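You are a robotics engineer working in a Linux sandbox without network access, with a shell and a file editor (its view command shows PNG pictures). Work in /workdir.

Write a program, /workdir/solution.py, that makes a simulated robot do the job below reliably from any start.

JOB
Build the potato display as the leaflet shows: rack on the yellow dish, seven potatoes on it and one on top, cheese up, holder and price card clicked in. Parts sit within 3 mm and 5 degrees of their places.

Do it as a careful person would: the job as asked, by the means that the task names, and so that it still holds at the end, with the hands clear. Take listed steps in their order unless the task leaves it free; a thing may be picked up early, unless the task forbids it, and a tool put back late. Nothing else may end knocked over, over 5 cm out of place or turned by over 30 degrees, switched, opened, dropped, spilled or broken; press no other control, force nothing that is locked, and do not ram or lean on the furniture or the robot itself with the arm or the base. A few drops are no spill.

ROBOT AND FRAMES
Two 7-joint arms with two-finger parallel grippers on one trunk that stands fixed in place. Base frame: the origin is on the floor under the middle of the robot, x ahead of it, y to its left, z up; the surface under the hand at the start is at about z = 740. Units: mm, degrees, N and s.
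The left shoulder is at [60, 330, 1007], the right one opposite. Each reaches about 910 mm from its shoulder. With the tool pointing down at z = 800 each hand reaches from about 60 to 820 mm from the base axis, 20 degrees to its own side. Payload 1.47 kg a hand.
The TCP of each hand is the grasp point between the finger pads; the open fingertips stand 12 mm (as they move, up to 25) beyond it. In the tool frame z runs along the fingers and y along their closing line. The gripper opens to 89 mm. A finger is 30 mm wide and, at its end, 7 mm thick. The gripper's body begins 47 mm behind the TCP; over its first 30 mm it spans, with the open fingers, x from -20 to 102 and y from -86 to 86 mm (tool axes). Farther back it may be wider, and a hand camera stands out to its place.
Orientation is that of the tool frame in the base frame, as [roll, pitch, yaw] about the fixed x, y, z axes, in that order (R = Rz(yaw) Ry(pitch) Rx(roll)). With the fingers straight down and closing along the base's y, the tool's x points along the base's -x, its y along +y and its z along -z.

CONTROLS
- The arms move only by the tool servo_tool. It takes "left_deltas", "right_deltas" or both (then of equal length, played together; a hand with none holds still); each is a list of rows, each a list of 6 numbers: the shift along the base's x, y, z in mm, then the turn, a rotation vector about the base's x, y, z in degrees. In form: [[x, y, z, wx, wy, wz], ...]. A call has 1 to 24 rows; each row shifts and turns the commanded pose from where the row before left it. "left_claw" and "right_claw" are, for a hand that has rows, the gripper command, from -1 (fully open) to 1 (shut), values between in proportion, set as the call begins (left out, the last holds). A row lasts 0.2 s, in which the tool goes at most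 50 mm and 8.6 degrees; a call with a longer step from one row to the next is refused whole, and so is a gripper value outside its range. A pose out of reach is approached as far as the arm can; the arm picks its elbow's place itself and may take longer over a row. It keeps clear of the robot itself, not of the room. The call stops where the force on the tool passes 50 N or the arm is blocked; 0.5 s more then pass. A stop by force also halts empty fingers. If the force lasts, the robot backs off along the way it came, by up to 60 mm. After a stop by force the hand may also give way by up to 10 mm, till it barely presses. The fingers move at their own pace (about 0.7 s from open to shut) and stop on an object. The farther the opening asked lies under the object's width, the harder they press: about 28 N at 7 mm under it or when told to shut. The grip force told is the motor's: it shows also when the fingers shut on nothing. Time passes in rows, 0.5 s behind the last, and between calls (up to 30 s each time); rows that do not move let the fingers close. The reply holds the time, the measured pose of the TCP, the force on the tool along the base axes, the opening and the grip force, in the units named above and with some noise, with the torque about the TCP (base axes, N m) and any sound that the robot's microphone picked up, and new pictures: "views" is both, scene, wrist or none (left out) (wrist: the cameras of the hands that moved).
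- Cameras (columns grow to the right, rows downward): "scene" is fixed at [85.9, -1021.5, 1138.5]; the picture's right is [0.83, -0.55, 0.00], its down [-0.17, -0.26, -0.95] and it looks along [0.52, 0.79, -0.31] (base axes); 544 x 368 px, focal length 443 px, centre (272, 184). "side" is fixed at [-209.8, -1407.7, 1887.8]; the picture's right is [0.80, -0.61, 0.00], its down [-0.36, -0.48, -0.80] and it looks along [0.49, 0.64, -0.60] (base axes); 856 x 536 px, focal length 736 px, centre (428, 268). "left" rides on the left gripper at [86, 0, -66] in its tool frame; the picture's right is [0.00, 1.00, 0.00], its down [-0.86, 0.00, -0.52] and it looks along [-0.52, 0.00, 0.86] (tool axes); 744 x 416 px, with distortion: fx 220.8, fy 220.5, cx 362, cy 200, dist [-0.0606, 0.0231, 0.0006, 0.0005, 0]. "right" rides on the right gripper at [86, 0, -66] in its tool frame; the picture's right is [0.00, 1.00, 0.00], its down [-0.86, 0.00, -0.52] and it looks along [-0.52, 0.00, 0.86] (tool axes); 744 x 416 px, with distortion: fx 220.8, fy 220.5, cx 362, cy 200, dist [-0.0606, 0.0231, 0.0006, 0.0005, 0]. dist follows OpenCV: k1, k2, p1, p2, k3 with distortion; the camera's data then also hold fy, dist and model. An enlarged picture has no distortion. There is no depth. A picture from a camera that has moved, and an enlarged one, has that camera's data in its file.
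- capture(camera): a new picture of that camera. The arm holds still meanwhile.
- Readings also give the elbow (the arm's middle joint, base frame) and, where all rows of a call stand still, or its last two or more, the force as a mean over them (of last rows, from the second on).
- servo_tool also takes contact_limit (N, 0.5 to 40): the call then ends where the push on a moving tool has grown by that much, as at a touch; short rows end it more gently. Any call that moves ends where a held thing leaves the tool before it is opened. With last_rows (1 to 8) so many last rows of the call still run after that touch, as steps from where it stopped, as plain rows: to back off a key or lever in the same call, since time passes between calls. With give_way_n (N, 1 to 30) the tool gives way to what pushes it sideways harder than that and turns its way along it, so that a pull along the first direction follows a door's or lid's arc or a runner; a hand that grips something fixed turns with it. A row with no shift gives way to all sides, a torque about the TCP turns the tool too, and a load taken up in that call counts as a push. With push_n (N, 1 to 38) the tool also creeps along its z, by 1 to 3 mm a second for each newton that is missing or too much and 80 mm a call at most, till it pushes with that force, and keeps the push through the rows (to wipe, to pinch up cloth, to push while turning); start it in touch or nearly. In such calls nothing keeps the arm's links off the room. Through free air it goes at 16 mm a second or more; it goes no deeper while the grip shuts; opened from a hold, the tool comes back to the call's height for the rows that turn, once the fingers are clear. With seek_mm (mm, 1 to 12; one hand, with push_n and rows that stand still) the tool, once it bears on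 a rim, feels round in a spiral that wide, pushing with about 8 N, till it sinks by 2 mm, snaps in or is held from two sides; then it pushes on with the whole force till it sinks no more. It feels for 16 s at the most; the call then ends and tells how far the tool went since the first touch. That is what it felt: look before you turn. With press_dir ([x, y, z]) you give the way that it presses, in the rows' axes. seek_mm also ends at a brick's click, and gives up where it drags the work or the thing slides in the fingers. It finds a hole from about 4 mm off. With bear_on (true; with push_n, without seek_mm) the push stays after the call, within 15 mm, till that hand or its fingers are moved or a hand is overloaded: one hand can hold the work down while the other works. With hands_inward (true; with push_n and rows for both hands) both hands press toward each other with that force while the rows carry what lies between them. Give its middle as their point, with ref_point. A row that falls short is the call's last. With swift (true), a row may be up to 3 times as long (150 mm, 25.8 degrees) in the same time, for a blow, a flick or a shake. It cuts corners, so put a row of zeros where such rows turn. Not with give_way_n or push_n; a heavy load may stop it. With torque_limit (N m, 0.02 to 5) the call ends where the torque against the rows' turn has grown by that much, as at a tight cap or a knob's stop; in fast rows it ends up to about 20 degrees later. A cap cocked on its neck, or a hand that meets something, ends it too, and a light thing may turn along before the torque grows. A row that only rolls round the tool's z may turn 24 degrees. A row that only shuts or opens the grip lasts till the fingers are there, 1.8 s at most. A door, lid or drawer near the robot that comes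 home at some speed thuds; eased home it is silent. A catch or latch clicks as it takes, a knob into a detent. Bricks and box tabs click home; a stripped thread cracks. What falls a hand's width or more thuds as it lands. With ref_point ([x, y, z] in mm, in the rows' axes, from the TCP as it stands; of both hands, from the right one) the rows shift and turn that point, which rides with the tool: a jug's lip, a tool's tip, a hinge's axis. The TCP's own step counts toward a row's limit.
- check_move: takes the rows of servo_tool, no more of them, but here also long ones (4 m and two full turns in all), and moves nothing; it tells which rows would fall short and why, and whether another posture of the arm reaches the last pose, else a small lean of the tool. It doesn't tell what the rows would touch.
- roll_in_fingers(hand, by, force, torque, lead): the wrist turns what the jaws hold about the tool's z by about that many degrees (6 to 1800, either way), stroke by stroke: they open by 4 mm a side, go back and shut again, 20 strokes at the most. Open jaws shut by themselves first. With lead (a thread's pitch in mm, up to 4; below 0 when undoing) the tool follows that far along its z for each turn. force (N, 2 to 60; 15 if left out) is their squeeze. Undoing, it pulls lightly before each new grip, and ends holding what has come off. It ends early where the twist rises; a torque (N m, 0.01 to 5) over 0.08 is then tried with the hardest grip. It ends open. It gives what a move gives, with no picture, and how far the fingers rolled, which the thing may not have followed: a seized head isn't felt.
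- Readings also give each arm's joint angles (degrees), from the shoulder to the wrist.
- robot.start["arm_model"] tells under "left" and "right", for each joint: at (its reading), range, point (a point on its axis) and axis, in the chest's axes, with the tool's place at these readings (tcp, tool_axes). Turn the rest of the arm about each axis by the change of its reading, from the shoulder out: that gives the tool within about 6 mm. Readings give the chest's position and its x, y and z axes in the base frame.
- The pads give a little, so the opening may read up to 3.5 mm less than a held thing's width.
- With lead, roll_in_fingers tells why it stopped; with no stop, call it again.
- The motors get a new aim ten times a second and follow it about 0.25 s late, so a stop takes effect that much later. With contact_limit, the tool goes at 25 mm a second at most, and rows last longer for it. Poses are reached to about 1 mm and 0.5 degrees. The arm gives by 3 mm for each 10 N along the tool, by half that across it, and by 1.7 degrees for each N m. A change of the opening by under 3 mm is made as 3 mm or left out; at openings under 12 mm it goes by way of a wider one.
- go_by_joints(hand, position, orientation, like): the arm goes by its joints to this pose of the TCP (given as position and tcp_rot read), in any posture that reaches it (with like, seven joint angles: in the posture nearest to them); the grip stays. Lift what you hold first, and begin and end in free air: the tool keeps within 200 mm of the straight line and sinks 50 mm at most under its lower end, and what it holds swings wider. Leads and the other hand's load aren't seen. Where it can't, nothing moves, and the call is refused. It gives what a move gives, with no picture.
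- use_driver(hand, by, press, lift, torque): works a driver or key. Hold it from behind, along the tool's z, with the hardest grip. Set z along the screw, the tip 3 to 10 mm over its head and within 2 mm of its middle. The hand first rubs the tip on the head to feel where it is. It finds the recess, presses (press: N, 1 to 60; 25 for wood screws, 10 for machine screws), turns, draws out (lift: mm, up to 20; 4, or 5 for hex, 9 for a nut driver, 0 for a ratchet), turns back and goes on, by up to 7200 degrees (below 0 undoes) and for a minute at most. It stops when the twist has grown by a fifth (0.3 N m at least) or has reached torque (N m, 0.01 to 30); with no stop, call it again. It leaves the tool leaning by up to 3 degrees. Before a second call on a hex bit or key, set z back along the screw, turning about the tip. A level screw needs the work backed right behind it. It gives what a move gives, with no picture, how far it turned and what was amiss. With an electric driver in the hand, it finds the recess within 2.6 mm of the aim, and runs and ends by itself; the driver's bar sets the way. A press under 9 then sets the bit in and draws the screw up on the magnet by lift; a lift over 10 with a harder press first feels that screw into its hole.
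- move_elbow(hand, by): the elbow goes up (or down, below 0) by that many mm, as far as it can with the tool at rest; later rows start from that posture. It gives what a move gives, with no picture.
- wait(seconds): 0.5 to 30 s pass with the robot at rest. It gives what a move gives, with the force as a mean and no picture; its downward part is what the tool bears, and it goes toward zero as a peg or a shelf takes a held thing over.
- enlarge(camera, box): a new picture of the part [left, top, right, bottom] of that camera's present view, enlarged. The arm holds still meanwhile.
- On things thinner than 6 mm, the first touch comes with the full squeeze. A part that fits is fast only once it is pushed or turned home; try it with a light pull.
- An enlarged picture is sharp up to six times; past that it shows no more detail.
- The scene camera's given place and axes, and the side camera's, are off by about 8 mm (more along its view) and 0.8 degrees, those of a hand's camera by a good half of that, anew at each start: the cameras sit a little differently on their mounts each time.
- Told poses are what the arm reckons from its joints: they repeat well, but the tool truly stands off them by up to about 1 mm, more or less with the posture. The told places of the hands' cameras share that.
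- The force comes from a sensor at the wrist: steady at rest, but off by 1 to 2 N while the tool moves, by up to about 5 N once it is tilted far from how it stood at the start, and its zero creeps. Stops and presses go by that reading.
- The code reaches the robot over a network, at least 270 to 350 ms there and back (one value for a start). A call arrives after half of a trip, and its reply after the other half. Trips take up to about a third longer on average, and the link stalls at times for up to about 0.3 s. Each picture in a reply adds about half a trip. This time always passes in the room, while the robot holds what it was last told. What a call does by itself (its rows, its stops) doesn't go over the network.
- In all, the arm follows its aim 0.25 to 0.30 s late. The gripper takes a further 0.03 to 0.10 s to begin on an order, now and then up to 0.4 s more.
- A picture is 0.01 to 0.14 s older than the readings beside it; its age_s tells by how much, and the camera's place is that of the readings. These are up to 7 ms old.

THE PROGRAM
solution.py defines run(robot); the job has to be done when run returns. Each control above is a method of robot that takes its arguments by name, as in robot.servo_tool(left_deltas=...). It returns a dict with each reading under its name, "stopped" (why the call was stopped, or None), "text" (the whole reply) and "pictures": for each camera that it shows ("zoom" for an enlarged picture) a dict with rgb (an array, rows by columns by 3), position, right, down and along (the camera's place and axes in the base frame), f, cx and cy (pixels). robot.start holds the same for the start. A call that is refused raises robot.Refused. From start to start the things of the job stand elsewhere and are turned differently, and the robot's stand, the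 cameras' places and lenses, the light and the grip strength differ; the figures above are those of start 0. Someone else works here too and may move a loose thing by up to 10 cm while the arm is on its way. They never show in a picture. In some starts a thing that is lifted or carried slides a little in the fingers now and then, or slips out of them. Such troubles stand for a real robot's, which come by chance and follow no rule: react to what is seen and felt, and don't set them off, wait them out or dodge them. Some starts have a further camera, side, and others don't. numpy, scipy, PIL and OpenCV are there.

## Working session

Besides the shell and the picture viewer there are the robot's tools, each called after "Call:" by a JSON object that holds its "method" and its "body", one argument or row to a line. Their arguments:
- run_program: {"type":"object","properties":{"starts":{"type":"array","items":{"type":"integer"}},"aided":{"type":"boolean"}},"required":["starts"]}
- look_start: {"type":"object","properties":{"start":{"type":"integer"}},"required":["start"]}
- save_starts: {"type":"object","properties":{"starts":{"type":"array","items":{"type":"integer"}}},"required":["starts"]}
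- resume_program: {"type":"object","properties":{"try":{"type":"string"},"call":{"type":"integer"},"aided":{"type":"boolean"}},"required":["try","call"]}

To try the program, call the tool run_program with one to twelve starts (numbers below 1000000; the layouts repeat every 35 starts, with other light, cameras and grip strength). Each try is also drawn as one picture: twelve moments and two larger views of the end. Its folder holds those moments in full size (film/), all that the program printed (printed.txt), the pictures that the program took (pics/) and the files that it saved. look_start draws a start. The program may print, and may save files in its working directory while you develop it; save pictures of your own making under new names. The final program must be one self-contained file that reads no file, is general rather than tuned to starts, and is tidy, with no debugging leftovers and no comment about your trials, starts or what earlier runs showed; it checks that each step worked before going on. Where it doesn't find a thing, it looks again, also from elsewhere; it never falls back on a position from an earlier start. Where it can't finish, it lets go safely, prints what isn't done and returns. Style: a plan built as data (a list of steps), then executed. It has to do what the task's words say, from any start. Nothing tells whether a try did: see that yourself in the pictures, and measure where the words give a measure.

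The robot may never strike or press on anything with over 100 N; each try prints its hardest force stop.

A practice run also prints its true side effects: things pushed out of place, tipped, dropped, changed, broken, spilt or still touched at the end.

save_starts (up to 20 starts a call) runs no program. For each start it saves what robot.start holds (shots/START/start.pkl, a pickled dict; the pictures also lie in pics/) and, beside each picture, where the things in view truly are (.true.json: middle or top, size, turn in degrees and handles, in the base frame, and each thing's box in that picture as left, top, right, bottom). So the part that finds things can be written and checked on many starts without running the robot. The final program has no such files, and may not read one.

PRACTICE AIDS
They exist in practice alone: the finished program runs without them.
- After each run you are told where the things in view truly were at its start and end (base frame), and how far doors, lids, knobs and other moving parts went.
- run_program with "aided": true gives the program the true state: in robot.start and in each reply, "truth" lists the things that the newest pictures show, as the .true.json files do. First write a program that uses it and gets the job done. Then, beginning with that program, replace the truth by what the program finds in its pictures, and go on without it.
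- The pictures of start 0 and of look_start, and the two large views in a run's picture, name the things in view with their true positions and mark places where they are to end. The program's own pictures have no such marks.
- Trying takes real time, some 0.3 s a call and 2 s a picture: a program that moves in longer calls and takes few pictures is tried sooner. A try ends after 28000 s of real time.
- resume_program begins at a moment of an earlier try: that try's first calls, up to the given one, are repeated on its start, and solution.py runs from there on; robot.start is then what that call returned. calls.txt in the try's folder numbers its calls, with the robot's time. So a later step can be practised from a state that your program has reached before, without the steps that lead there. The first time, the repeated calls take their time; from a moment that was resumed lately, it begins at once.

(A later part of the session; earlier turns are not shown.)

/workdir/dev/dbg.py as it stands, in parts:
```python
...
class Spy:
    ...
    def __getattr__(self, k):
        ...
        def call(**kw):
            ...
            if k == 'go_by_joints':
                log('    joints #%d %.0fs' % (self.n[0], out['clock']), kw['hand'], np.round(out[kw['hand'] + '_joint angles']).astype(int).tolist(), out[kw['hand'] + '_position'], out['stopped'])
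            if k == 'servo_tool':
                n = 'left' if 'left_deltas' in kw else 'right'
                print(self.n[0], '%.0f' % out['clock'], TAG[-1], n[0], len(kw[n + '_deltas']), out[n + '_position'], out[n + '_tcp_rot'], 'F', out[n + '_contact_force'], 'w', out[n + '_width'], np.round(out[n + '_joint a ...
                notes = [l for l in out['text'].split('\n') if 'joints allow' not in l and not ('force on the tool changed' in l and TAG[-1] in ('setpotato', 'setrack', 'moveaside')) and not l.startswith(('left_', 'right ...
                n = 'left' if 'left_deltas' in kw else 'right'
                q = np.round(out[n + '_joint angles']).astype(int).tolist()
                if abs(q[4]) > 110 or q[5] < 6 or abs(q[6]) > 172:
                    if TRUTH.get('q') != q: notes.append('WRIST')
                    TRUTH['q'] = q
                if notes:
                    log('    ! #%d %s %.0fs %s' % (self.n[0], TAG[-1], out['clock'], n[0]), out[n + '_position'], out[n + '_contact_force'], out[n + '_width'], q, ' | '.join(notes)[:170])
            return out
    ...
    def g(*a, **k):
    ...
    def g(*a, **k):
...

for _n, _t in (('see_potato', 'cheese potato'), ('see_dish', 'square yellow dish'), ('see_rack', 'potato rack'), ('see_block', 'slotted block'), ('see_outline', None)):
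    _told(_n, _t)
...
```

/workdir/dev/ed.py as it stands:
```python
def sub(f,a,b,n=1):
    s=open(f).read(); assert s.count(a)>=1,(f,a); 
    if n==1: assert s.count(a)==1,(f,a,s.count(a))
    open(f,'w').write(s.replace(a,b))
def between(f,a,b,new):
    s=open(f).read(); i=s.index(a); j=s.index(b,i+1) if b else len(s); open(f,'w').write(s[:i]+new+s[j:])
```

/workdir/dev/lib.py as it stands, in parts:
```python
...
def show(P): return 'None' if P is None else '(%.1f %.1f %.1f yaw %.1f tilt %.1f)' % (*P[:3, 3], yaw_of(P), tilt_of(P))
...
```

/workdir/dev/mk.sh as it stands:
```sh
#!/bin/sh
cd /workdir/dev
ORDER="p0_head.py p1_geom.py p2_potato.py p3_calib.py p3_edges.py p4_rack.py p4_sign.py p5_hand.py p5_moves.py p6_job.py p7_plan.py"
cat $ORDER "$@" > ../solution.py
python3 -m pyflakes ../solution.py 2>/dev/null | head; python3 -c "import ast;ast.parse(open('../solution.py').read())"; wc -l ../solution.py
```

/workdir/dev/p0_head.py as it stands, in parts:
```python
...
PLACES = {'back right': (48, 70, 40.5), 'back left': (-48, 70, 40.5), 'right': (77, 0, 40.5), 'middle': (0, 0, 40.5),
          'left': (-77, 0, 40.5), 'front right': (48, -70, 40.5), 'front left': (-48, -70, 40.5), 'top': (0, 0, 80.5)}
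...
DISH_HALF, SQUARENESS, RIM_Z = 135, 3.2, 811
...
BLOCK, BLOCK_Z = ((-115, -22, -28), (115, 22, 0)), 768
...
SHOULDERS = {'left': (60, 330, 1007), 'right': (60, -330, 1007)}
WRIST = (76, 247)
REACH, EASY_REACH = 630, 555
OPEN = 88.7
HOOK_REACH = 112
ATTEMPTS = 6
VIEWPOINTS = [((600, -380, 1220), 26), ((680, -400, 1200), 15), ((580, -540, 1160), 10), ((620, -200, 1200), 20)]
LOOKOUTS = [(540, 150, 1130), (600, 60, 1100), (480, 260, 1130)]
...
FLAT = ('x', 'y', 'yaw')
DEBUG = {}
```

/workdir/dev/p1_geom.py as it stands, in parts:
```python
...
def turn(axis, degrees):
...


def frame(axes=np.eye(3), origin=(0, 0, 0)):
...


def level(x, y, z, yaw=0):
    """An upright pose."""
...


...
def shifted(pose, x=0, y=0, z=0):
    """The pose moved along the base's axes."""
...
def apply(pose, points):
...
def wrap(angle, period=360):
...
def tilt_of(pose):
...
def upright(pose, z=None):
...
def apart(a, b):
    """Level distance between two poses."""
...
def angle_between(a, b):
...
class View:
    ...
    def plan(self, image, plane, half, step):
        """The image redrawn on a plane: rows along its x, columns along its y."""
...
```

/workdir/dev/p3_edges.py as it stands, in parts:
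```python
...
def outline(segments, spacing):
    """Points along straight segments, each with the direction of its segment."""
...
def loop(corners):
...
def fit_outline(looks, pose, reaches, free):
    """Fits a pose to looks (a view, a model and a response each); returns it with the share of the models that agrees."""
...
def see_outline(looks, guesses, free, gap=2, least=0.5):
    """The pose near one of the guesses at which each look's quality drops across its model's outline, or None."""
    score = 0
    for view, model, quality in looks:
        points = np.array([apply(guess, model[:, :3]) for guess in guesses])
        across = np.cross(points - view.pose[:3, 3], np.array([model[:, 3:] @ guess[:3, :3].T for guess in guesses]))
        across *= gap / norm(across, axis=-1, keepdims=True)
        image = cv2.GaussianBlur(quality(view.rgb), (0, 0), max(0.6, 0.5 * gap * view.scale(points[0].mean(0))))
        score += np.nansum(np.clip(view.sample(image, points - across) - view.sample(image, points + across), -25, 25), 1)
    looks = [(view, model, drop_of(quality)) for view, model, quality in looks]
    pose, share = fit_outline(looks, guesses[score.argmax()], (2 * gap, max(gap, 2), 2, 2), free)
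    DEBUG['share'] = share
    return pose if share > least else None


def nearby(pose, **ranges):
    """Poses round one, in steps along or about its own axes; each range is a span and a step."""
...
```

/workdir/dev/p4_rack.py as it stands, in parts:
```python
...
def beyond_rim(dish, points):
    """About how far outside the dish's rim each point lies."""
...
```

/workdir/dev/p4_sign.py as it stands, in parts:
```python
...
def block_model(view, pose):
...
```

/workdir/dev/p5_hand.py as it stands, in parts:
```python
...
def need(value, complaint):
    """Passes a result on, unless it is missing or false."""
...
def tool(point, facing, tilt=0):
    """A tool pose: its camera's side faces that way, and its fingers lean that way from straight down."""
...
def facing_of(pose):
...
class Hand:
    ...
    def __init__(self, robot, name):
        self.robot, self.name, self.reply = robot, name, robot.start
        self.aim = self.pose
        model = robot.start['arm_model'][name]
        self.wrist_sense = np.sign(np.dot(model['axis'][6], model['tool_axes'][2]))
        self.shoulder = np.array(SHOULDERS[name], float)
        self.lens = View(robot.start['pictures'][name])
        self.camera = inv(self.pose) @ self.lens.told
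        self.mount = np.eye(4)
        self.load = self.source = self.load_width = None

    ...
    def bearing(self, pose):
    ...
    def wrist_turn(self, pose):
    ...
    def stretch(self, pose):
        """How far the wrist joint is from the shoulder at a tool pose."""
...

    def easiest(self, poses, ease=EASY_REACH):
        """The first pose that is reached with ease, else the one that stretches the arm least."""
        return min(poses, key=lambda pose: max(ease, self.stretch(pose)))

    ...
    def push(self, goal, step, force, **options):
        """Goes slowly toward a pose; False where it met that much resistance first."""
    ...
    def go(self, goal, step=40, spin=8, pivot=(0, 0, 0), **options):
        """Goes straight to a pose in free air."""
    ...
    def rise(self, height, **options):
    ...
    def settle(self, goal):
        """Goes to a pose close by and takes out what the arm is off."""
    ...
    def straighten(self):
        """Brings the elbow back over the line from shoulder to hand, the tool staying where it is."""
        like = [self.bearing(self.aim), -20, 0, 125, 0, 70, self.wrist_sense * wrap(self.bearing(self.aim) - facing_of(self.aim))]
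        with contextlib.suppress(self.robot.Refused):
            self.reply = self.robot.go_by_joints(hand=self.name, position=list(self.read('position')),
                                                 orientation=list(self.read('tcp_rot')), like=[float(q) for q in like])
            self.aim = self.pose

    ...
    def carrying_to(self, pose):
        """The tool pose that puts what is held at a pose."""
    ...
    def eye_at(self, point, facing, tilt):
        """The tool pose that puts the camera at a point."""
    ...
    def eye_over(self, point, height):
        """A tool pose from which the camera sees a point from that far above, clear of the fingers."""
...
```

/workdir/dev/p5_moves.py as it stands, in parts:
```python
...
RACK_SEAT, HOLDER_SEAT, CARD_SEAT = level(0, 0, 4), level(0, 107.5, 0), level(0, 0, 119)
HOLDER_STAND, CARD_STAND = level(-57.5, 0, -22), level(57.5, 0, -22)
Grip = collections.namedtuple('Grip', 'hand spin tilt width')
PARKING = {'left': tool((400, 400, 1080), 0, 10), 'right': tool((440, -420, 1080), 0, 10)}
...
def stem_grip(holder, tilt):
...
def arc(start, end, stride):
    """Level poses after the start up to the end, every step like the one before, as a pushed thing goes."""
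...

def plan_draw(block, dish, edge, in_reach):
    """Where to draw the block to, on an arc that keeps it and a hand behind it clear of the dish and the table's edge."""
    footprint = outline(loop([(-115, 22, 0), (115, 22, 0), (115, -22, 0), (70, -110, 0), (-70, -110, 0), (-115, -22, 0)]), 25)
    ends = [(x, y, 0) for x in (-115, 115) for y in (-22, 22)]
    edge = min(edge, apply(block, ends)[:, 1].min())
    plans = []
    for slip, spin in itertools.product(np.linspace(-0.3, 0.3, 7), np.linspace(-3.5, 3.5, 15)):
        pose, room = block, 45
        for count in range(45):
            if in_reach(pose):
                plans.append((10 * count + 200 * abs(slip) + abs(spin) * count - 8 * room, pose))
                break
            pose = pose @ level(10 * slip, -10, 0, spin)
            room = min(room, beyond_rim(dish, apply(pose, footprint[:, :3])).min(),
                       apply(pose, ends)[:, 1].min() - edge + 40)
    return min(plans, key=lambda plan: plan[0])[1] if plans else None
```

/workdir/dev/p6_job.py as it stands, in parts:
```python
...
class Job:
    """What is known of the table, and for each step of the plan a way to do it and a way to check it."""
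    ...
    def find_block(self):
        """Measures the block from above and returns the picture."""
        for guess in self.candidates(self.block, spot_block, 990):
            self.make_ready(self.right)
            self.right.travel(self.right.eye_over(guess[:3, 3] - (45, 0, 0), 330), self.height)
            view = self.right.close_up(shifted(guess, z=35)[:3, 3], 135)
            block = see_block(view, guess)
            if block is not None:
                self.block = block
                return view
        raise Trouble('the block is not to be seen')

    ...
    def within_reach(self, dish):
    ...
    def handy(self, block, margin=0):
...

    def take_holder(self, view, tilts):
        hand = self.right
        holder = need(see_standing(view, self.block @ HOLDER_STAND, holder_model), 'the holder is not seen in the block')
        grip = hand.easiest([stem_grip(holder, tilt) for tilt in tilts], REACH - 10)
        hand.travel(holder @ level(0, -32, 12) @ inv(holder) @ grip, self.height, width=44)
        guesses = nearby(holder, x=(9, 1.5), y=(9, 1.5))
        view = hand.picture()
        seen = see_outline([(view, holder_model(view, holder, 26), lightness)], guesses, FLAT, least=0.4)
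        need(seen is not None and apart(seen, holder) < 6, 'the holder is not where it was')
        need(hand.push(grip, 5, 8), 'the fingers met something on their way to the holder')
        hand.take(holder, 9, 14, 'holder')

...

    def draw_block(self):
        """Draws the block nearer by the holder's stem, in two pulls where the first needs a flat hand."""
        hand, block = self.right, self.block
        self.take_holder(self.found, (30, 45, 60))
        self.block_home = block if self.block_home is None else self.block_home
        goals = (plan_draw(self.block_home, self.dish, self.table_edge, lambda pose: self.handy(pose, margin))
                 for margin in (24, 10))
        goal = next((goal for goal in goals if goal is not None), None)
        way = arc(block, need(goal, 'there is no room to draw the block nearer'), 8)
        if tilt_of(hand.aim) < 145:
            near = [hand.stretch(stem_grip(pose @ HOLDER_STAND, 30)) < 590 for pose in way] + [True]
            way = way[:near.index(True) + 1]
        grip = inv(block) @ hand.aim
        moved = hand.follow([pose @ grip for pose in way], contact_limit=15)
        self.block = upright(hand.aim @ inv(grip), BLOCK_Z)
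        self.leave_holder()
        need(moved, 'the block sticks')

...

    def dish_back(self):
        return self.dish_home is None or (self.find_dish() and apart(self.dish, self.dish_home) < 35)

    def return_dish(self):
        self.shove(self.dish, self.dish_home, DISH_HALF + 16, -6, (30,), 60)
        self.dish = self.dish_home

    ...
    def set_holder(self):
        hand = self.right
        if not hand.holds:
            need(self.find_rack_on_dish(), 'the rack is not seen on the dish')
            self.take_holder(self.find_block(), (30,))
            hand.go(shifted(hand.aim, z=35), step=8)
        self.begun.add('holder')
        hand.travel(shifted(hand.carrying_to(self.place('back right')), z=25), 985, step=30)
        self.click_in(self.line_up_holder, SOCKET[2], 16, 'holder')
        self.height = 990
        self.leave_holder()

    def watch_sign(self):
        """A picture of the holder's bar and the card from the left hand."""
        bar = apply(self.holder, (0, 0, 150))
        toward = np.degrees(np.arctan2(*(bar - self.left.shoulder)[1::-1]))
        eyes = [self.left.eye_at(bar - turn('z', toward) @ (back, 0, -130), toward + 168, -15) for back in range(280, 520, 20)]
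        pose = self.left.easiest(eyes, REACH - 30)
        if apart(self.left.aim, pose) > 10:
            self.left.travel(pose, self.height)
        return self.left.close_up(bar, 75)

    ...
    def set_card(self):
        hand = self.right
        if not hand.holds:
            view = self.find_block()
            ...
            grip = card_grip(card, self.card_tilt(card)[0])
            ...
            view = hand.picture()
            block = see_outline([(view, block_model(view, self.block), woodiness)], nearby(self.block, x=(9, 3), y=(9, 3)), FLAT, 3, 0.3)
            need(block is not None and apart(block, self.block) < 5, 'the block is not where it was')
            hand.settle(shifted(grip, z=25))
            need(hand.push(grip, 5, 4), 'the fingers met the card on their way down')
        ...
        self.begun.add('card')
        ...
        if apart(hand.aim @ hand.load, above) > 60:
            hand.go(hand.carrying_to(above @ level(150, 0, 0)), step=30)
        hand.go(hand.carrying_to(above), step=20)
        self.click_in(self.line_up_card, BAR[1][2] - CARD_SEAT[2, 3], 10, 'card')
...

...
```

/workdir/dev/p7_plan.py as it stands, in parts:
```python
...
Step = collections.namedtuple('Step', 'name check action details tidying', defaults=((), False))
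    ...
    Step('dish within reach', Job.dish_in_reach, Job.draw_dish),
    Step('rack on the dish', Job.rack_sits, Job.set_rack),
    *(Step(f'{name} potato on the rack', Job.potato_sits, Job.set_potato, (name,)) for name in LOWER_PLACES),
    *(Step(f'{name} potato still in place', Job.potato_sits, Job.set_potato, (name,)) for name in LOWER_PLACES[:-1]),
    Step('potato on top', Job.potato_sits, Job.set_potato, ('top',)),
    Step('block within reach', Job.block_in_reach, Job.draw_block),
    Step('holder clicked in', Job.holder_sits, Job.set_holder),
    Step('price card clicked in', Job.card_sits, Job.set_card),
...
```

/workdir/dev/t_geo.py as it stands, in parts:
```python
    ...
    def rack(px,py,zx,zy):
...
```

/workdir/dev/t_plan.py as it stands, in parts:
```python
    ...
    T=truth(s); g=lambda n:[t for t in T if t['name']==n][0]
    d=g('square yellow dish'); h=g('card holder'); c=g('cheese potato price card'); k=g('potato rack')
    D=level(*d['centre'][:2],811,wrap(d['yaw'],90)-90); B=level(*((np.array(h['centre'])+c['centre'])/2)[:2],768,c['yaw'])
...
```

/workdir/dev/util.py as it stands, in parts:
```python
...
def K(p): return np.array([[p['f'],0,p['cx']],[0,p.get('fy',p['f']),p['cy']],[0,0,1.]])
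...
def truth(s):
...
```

View /tmp/a.png

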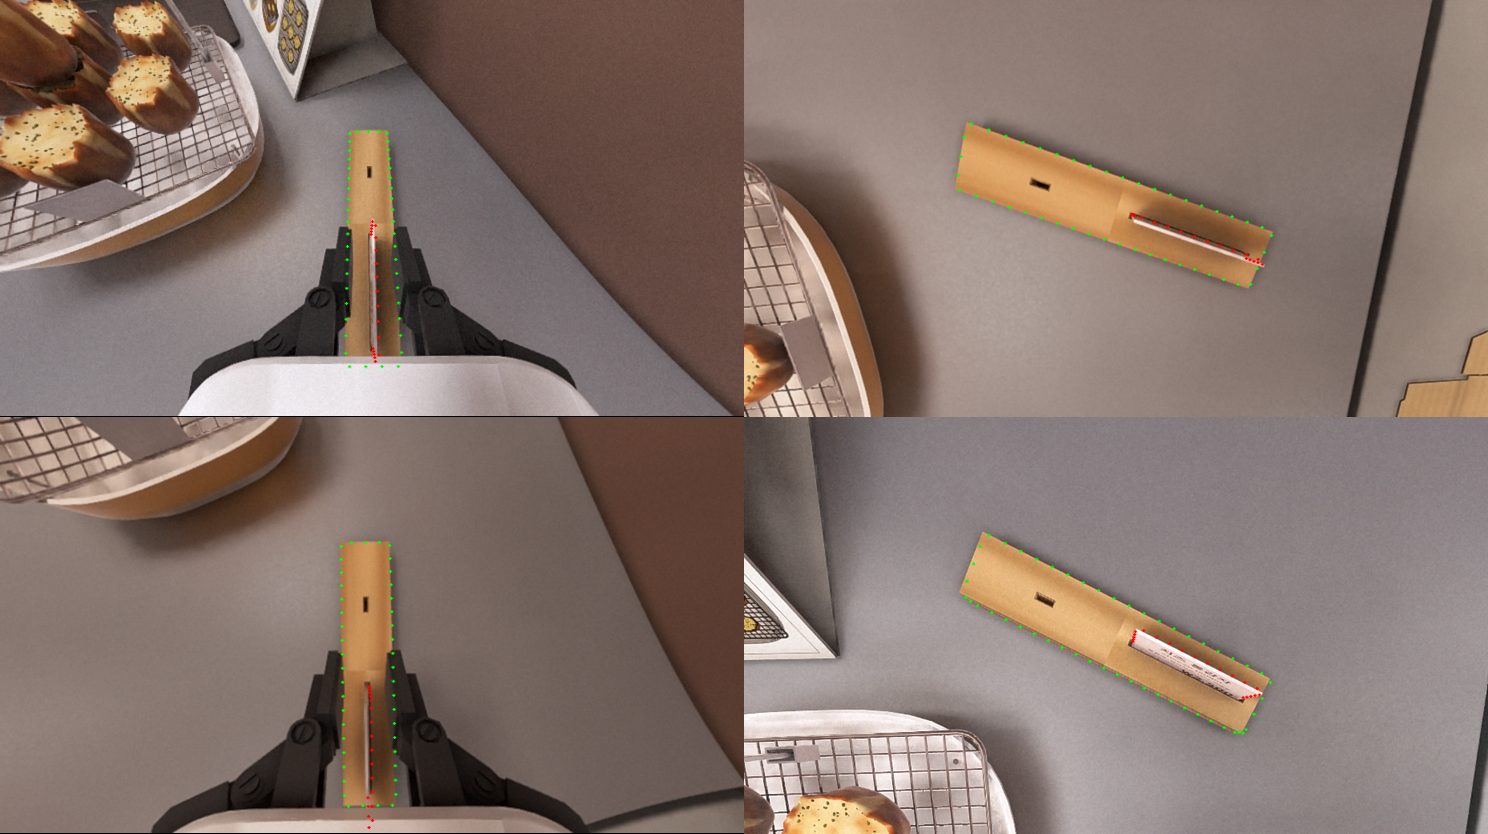

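```bash
cd /workdir/dev; cat > /tmp/e.py <<'E'
from ed import *
sub('p0_head.py','''WRIST = (76, 247)
''','''WRIST = (76, 247)
HAND_BALLS = [(0, 55, -55, 32), (0, -55, -55, 32), (0, 0, -70, 40), (86, 0, -66, 25), (-35, 0, -115, 32),
              (0, 0, -150, 42), (0, 0, -200, 42), (0, 0, -260, 45)]
RACK_BALLS = [(117, 0, 15, 22), (-117, 0, 15, 22), (0, 108, 15, 12)]
SIGN_BALLS = [(x, 108, z, 8) for x in (-45, 0, 45) for z in (120, 155, 185)]
''')
sub('p3_edges.py','''    pose, share = fit_outline(looks, guesses[score.argmax()], (2 * gap, max(gap, 2), 2, 2), free)
    DEBUG['share'] = share
    return pose if share > least else None''','''    start = guesses[score.argmax()]
    pose, share = fit_outline(looks, start, (2 * gap, max(gap, 2), 2, 2), free)
    DEBUG['share'] = share
    return pose if share > least and apart(pose, start) < 6 * gap else None''')
sub('p5_hand.py','''        self.wrist_sense = np.sign(np.dot(model['axis'][6], model['tool_axes'][2]))
''','''        self.shoulder_sense = np.sign(model['axis'][0][2])
        self.wrist_sense = np.sign(np.dot(model['axis'][6], model['tool_axes'][2]))
''')
sub('p5_hand.py','''        like = [self.bearing(self.aim), -20, 0, 125, 0, 70, self.wrist_sense * wrap(self.bearing(self.aim) - facing_of(self.aim))]
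''','''        bearing = self.bearing(self.aim)
        like = [self.shoulder_sense * bearing, -20, 0, 125, 0, 70, self.wrist_sense * wrap(bearing - facing_of(self.aim))]
''')
sub('p5_hand.py','''    def easiest(self''','''    def clearance(self, pose, balls):
        """How far the hand and its wrist stay from some balls (rows of x, y, z and radius) at a tool pose."""
        toward = apply(inv(pose), self.shoulder)[:2]
        body = np.array(HAND_BALLS + [(*(WRIST[0] * toward / norm(toward)), -WRIST[1], 65)])
        return (norm(apply(pose, body[:, :3])[:, None] - balls[:, :3], axis=-1) - body[:, 3:] - balls[:, 3]).min()

    def easiest(self''')
between('p5_moves.py','def plan_draw(',None,'''def plan_draw(block, in_reach, room_at):
    """Where to draw the block to, on a short arc along which there is much room."""
    plans = []
    for slip, spin in itertools.product(np.linspace(-0.3, 0.3, 7), np.linspace(-3.5, 3.5, 15)):
        pose, room = block, 45
        for count in range(45):
            if in_reach(pose):
                plans.append((10 * count + 200 * abs(slip) + abs(spin) * count - 8 * room, pose))
                break
            pose = pose @ level(10 * slip, -10, 0, spin)
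            room = min(room, room_at(pose))
            if room < 0:
                break
    return min(plans, key=lambda plan: plan[0])[1] if plans else None


def plan_shove(hand, thing, home, fingertips, tilts):
    """Tool poses that push a thing away from the robot to its home, leaning no more than the arm's reach asks."""
    poses = [thing @ level(0, -14, 0), thing] + arc(thing, home, 6)
    first, last = (min(tilts, key=lambda tilt: max(REACH - 15, hand.stretch(pose @ tool(fingertips, 90, tilt))))
                   for pose in (poses[0], home))
    return [pose @ tool(fingertips, 90, tilt) for pose, tilt in zip(poses, np.linspace(first, max(first, last), len(poses)))]
''')
sub('p5_moves.py','''Grip = collections''','''BLOCK_ENDS = [(x, y, 0) for x in (-115, 115) for y in (-22, 22)]
BLOCK_AND_HAND = outline(loop([(-115, 22, 0), (115, 22, 0), (115, -22, 0), (70, -110, 0), (-70, -110, 0), (-115, -22, 0)]), 25)
Grip = collections''')
sub('p6_job.py','''            self.right.travel(self.right.eye_over(guess[:3, 3] - (45, 0, 0), 330), self.height)
''','''            self.right.travel(self.right.eye_at(apply(guess, (0, -120, 360)), 0, 30), self.height)
''')
between('p6_job.py','    def draw_block(self):','    def dish_back(self):','''    def display(self):
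        """Balls that cover what stands up from the rack."""
        potatoes = [(x, y, z - 18, 32) for x, y, z in map(PLACES.get, self.filled)]
        balls = np.array(RACK_BALLS + potatoes + (SIGN_BALLS if 'holder' in self.begun else []))
        return np.c_[apply(self.rack, balls[:, :3]), balls[:, 3]]

    def draw_block(self):
        """Draws the block nearer by the holder's stem, in two pulls where the first needs a flat hand."""
        hand, block, display = self.right, self.block, self.display()
        edge = min(self.table_edge, apply(block, BLOCK_ENDS)[:, 1].min())
        grip = inv(block) @ hand.easiest([stem_grip(block @ HOLDER_STAND, tilt) for tilt in (30, 45, 60)], REACH - 10)

        def room_at(pose):
            return min(beyond_rim(self.dish, apply(pose, BLOCK_AND_HAND[:, :3])).min(),
                       apply(pose, BLOCK_ENDS)[:, 1].min() - edge + 40,
                       hand.clearance(pose @ level(0, -28, 0) @ grip, display) + 15)

        goals = (plan_draw(block, lambda pose: self.handy(pose, margin), room_at) for margin in (24, 10))
        way = arc(block, need(next((goal for goal in goals if goal is not None), None), 'there is no room to draw the block'), 8)
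        if tilt_of(grip) < 145:
            near = [hand.stretch(stem_grip(pose @ HOLDER_STAND, 30)) < 590 for pose in way] + [True]
            way = way[:near.index(True) + 1]
        self.take_holder(self.found, 180 - tilt_of(grip))
        self.block_home = block if self.block_home is None else self.block_home
        grip = inv(block) @ hand.aim
        moved = hand.follow([pose @ grip for pose in way], contact_limit=15)
        self.block = upright(hand.aim @ inv(grip), BLOCK_Z)
        self.leave_holder()
        need(moved, 'the block sticks')

    def shove(self, way, width):
        """Pushes a thing with two fingertips that bear on its near side."""
        hand = self.right
        hand.travel(shifted(way[0], z=45), self.height, width=width)
        need(hand.push(way[0], 5, 6), 'the fingers met something on their way down')
        hand.follow(way[1:], contact_limit=30)
        hand.go(shifted(hand.aim, *turn('z', facing_of(hand.aim)) @ (-15, 0, 10)), step=10)
        hand.rise(self.height, width=OPEN)

    def block_back(self):
        if self.block_home is None:
            return True
        self.find_block()
        return apart(self.block, self.block_home) < 35 + 2 * self.attempt and angle_between(self.block, self.block_home) < 20

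    def return_block(self):
        """Shoves the block as near to its home as lets the hand stay well clear of the display."""
        def way_to(home):
            return plan_shove(self.right, self.block, home, (0, -40, -6), (10, 20, 30, 40, 50))

        def cost(home):
            room = min(self.right.clearance(pose, self.display()) for pose in way_to(home))
            return apart(home, self.block_home) + angle_between(home, self.block_home) + 4 * max(0, 45 - room)

        home = min(nearby(self.block_home, x=(18, 18), y=(18, 18), yaw=(12, 6)), key=cost)
        self.shove(way_to(home), OPEN)
        self.block = home

''')
sub('p6_job.py','''self.shove(self.dish, self.dish_home, DISH_HALF + 16, -6, (30,), 60)''','''self.shove(plan_shove(self.right, self.dish, self.dish_home, (0, -DISH_HALF - 16, -6), (30,)), 60)''')
sub('p6_job.py','def take_holder(self, view, tilts):','def take_holder(self, view, tilt):')
sub('p6_job.py','grip = hand.easiest([stem_grip(holder, tilt) for tilt in tilts], REACH - 10)','grip = stem_grip(holder, tilt)')
sub('p6_job.py','self.take_holder(self.find_block(), (30,))','self.take_holder(self.find_block(), 30)')
between('p6_job.py','''        toward = np.degrees(np.arctan2(*(bar''','''        pose = self.left.easiest(eyes''','''        toward = self.left.bearing(self.holder) + 12
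        eyes = [self.left.eye_at(bar - turn('z', toward) @ (back, 0, -130), toward + 188, -15) for back in range(280, 540, 20)]
''')
between('p6_job.py','''            block = see_outline([(view, block_model(view, self.block)''','''            hand.settle(shifted(grip, z=25))''','''            edges = block_model(view, self.block)
            block = see_outline([(view, edges[edges[:, 0] < 0], woodiness)], nearby(self.block, x=(9, 3), y=(9, 3)), FLAT, 3, 0.3)
            need(block is not None and apart(block, self.block) < 8, 'the block is not where it was')
''')
sub('p6_job.py','''            hand.go(hand.carrying_to(above @ level(150, 0, 0)), step=30)
''','''            beside = hand.easiest([hand.carrying_to(above @ level(130, -back, 0)) for back in range(0, 121, 30)], REACH - 10)
            hand.rise(beside[2, 3], step=25)
            hand.go(beside, step=30)
''')
sub('p7_plan.py','''    Step('block within reach', Job.block_in_reach, Job.draw_block),
''','''    Step('block still within reach', Job.block_in_reach, Job.draw_block),
''')
sub('p7_plan.py','''Job.set_rack),
''','''Job.set_rack),
    Step('block within reach', Job.block_in_reach, Job.draw_block),
''')
E
PYTHONPATH=. python3 /tmp/e.py; cat > t9.py <<'E'
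from lib import *
import pickle
class H(Hand):
    def __init__(s,n):
        s.shoulder=np.array(SHOULDERS[n],float); s.camera=frame(np.array([[0,1,0],[-.86,0,-.52],[-.52,0,.86]]).T,(86,0,-66))
    def follow(s,poses,**k): s.aim=poses[-1]; s.way=poses; return True
    def travel(s,p,h,**k): s.aim=p
    def close_up(s,*a): pass
class J(Job):
    def __init__(s): s.right=H('right'); s.left=H('left'); s.height=935
    def take_holder(s,v,t): s.right.aim=stem_grip(s.block@HOLDER_STAND,t); s.t=t
    def leave_holder(s): pass
    def shove(s,way,w): s.way=way
j=J(); R=j.right
for s in range(20):
    T=truth(s); g=lambda n:[t for t in T if t['name']==n][0]
    d=g('square yellow dish'); h=g('card holder'); c=g('cheese potato price card'); k=g('potato rack')
    D=level(*d['centre'][:2],811,wrap(d['yaw'],90)-90); B=level(*((np.array(h['centre'])+c['centre'])/2)[:2],768,c['yaw'])
    way=next(w for w in range(0,200,2) if j.within_reach(D@level(0,3-w,0))) if not j.within_reach(D) else 0
    j.dish=D=D@level(0,-way,0); j.rack=K=D@RACK_SEAT; j.block=B; j.block_home=j.found=None; j.filled=set(); j.begun=set(); j.table_edge=k['centre'][1]-140
    o=''; t0=time.time()
    while not j.handy(j.block):
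        j.draw_block(); o+=' -%d-> %s c%.0f'%(round(j.t),show(j.block).replace(' 768.0 yaw','')[:-10],min(R.clearance(p,j.display()) for p in R.way+[shifted(R.aim,*j.block[:3,:3]@(0,-28,14))]))
    j.filled=set(PLACES); j.begun={'holder'}; t0=time.time()-t0
    if j.block_home is not None: j.return_block(); o+=' back %.0f %.0f c%.0f'%(apart(j.block,B),angle_between(j.block,B),min(R.clearance(p,j.display()) for p in j.way))
    j.holder=K@HOLDER_SEAT; j.left.aim=np.eye(4); j.watch_sign(); L=j.left
    print(s,show(B).replace(' 768.0 yaw','')[:-10],o,'| L',L.aim[:3,3].round(),'st %.0f wt %.0f d %.0f'%(L.stretch(L.aim),L.wrist_turn(L.aim),apart(L.aim,j.holder)),'eye %.0f'%R.stretch(R.eye_at(apply(B,(0,-120,360)),0,30)),'%.1fs'%t0)
print(R.stretch(frame(Rotation.from_euler('xyz',[180,-35,-85+180],degrees=True).as_matrix(),(724.2, -307.4, 1027.5))))
E
python3 t9.py; grep "^66[369] \|^79[369] " ../runs/017_start[57]/trace.txt | cut -c1-150
```

```text
0 (802.5 -514.0 -55.0  -30-> (660.1 -540.4 -107.5 c89 back 0 0 c119 | L [ 529.  -95. 1054.] st 567 wt 158 d 181 eye 515 0.9s
1 (842.0 -413.0 -66.0  -30-> (727.0 -446.1 -108.0 c69 back 0 0 c70 | L [ 547.  -69. 1054.] st 564 wt 158 d 181 eye 499 1.1s
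2 (845.5 -543.5 -102.0  -30-> (766.8 -525.4 -130.0 c82 back 0 0 c73 | L [ 538. -112. 1054.] st 584 wt 157 d 241 eye 511 0.7s
3 (860.0 -467.0 -104.0  -45-> (802.7 -449.4 -125.0 c56 back 0 0 c80 | L [ 576.  -89. 1054.] st 596 wt 158 d 181 eye 504 0.8s
4 (834.0 -407.5 -89.0  -30-> (655.0 -464.6 -89.0 c12 back 0 0 c40 | L [ 542.  -98. 1054.] st 577 wt 158 d 181 eye 473 0.7s
5 (826.0 -472.0 -65.0  -30-> (699.7 -480.8 -110.5 c65 back 0 0 c86 | L [ 555.  -62. 1054.] st 566 wt 158 d 181 eye 503 0.8s
6 (866.5 -439.5 -85.0  -30-> (769.8 -421.1 -120.0 c104 back 0 0 c53 | L [ 506. -102. 1054.] st 557 wt 158 d 181 eye 509 1.1s
7 (870.5 -367.5 -123.0  -60-> (827.7 -341.8 -118.0 c15 back 18 6 c43 | L [ 573.  -61. 1054.] st 578 wt 158 d 181 eye 519 0.5s
8 (784.0 -554.0 -98.0  -30-> (717.4 -533.6 -119.0 c88 back 0 0 c102 | L [ 552. -115. 1054.] st 594 wt 158 d 181 eye 464 0.8s
9 (767.0 -474.0 -68.0  -30-> (665.9 -455.4 -103.0 c63 back 0 0 c102 | L [ 579.  -39. 1054.] st 571 wt 158 d 181 eye 450 0.5s
10 (832.0 -454.0 -109.0  -30-> (792.3 -444.9 -123.0 c83 back 0 0 c69 | L [ 567.  -82. 1054.] st 585 wt 158 d 201 eye 477 0.6s
11 (849.5 -434.0 -63.0  -30-> (723.6 -447.2 -108.5 c102 back 0 0 c118 | L [ 525.  -22. 1054.] st 524 wt 158 d 181 eye 514 0.9s
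12 (763.5 -382.0 -78.0  -30-> (713.9 -386.3 -95.5 c96 back 0 0 c94 | L [ 429.  -55. 1054.] st 482 wt 157 d 181 eye 412 0.9s
13 (792.0 -420.5 -95.0  -30-> (740.2 -425.7 -110.0 c64 back 0 0 c64 | L [ 578.  -63. 1054.] st 582 wt 158 d 181 eye 436 0.6s
14 (896.0 -439.0 -68.0  -45-> (846.0 -466.4 -79.2 c85 -30-> (716.2 -482.6 -111.7 c70 back 0 0 c74 | L [ 569. -105. 1054.] st 600 wt 158 d 181 eye 551 2.2s
15 (898.5 -441.0 -116.0  -60-> (802.3 -407.5 -126.0 c8 back 18 0 c38 | L [ 557.  -98. 1054.] st 587 wt 158 d 201 eye 540 0.5s
16 (843.0 -438.5 -68.0  -30-> (717.1 -478.7 -113.5 c104 back 0 0 c89 | L [ 489. -127. 1054.] st 562 wt 158 d 181 eye 504 1.2s
17 (868.5 -349.0 -54.0  -30-> (647.6 -497.7 -93.0 c24 back 0 0 c58 | L [ 548. -105. 1054.] st 586 wt 158 d 181 eye 526 1.1s
../runs/017_start5/trace.txt:663 995 setcard r 9 [725.1, -312.4, 1023.4] [-179.5, -34.5, 92.4] F [0.5, 0.0, 0.0] w 1.6 [-15, 61, 20, 21, 18, 103, -93]
../runs/017_start5/trace.txt:666 998 setcard r 1 [724.4, -310.5, 1025.8] [-179.7, -34.5, 92.9] F [0.0, 0.0, 0.0] w 1.6 [-15, 61, 20, 22, 18, 103, -94]
../runs/017_start5/trace.txt:669 1002 setcard r 1 [724.2, -307.4, 1027.5] [-179.6, -34.5, 92.8] F [0.2, -0.1, 0.1] w 1.6 [-16, 59, 22, 25, 16, 102, -9
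../runs/017_start5/trace.txt:796 1218 recover r 1 [706.0, -471.9, 1005.8] [-180.0, -20.0, 0.2] F [0.1, 0.6, 0.0] w 88.8 [-41, 26, 34, 88, -13, 51, -6]
../runs/017_start7/trace.txt:663 966 setpotato r 1 [624.7, -148.7, 893.0] [-179.7, -0.1, 91.6] F [0.4, 0.4, -1.1] w 52.5 [-30, 50, 69, 89, -48, 75, -4
../runs/017_start7/trace.txt:666 970 setpotato r 4 [624.4, -148.4, 889.4] [179.9, 0.1, 92.1] F [-0.4, 0.1, 1.6] w 52.5 [-30, 50, 69, 90, -48, 74, -46]
../runs/017_start7/trace.txt:669 974 finddish r 1 [624.0, -148.7, 935.2] [-179.7, -0.2, 92.1] F [0.2, 0.3, -0.3] w 62.1 [-30, 47, 71, 86, -45, 79, -49
../runs/017_start7/trace.txt:793 1170 setcard r 8 [739.2, -298.7, 1028.2] [-180.0, -55.3, 90.2] F [0.4, 0.4, -0.5] w 2.0 [-21, 67, 32, 21, 26, 100, -9
../runs/017_start7/trace.txt:796 1173 setcard r 1 [738.9, -298.5, 1029.3] [-180.0, -55.3, 90.2] F [0.4, 0.4, -0.6] w 2.0 [-21, 67, 32, 22, 26, 100, -9
../runs/017_start7/trace.txt:799 1177 setcard r 1 [738.5, -298.1, 1030.3] [-179.9, -55.3, 90.2] F [0.4, 0.5, -0.7] w 2.0 [-21, 67, 32, 21, 26, 101, -9Traceback (most recent call last):
  File "/workdir/dev/t9.py", line 23, in <module>
    j.draw_block(); o+=' -%d-> %s c%.0f'%(round(j.t),show(j.block).replace(' 768.0 yaw','')[:-10],min(R.clearance(p,j.display()) for p in R.way+[shifted(R.aim,*j.block[:3,:3]@(0,-28,14))]))
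    ~~~~~~~~~~~~^^
  File "/workdir/dev/p6_job.py", line 406, in draw_block
    way = arc(block, need(next((goal for goal in goals if goal is not None), None), 'there is no room to draw the block'), 8)
                     ~~~~^^^^^^^^^^^^^^^^^^^^^^^^^^^^^^^^^^^^^^^^^^^^^^^^^^^^^^^^^^^^^^^^^^^^^^^^^^^^^^^^^^^^^^^^^^^^^^^^
  File "/workdir/dev/p5_hand.py", line 12, in need
    raise Trouble(complaint)
lib.Trouble: there is no room to draw the block
```

```bash
cd /workdir/dev; sed -i 's/(70, -110, 0), (-70, -110, 0)/(86, -80, 0), (-86, -80, 0)/' p5_moves.py; python3 - <<'E'
from ed import *
sub('t9.py',"print(R.stretch(frame(Rotation.from_euler('xyz',[180,-35,-85+180]","print(R.stretch(frame(Rotation.from_euler('xyz',[-179.9, -55.3, 90.2],degrees=True).as_matrix(),(738.5, -298.1, 1030.3))),R.stretch(frame(Rotation.from_euler('xyz',[-179.6, -34.5, 92.8]")
E
python3 t9.py | cut -d'|' -f1 | tail -8
```

```text
13 (792.0 -420.5 -95.0  -30-> (740.2 -425.7 -110.0 c64 back 0 0 c64 
14 (896.0 -439.0 -68.0  -45-> (838.9 -471.2 -90.1 c69 -30-> (759.8 -462.0 -118.1 c77 back 0 0 c74 
15 (898.5 -441.0 -116.0  -60-> (810.4 -393.7 -121.0 c6 back 18 0 c33 
16 (843.0 -438.5 -68.0  -30-> (725.8 -444.1 -110.0 c80 back 0 0 c62 
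17 (868.5 -349.0 -54.0  -30-> (647.6 -497.7 -93.0 c24 back 0 0 c58 
18 (826.0 -511.0 -104.0  -30-> (771.0 -487.9 -125.0 c74 back 0 0 c25 
19 (720.5 -459.0 -89.0  -30-> (690.5 -458.0 -98.0 c46 back 0 0 c73 
648.5026385976932 649.07380756119
```

```bash
cd /workdir/dev; ./mk.sh dbg.py; sed -i "s/if abs(q\[4\]) > 110 or q\[5\] < 6 or abs(q\[6\]) > 172:/if abs(q[4]) > 140 or abs(q[6]) > 172:/" dbg.py; ./mk.sh dbg.py
```

```text
1780 ../solution.py
1780 ../solution.py
```

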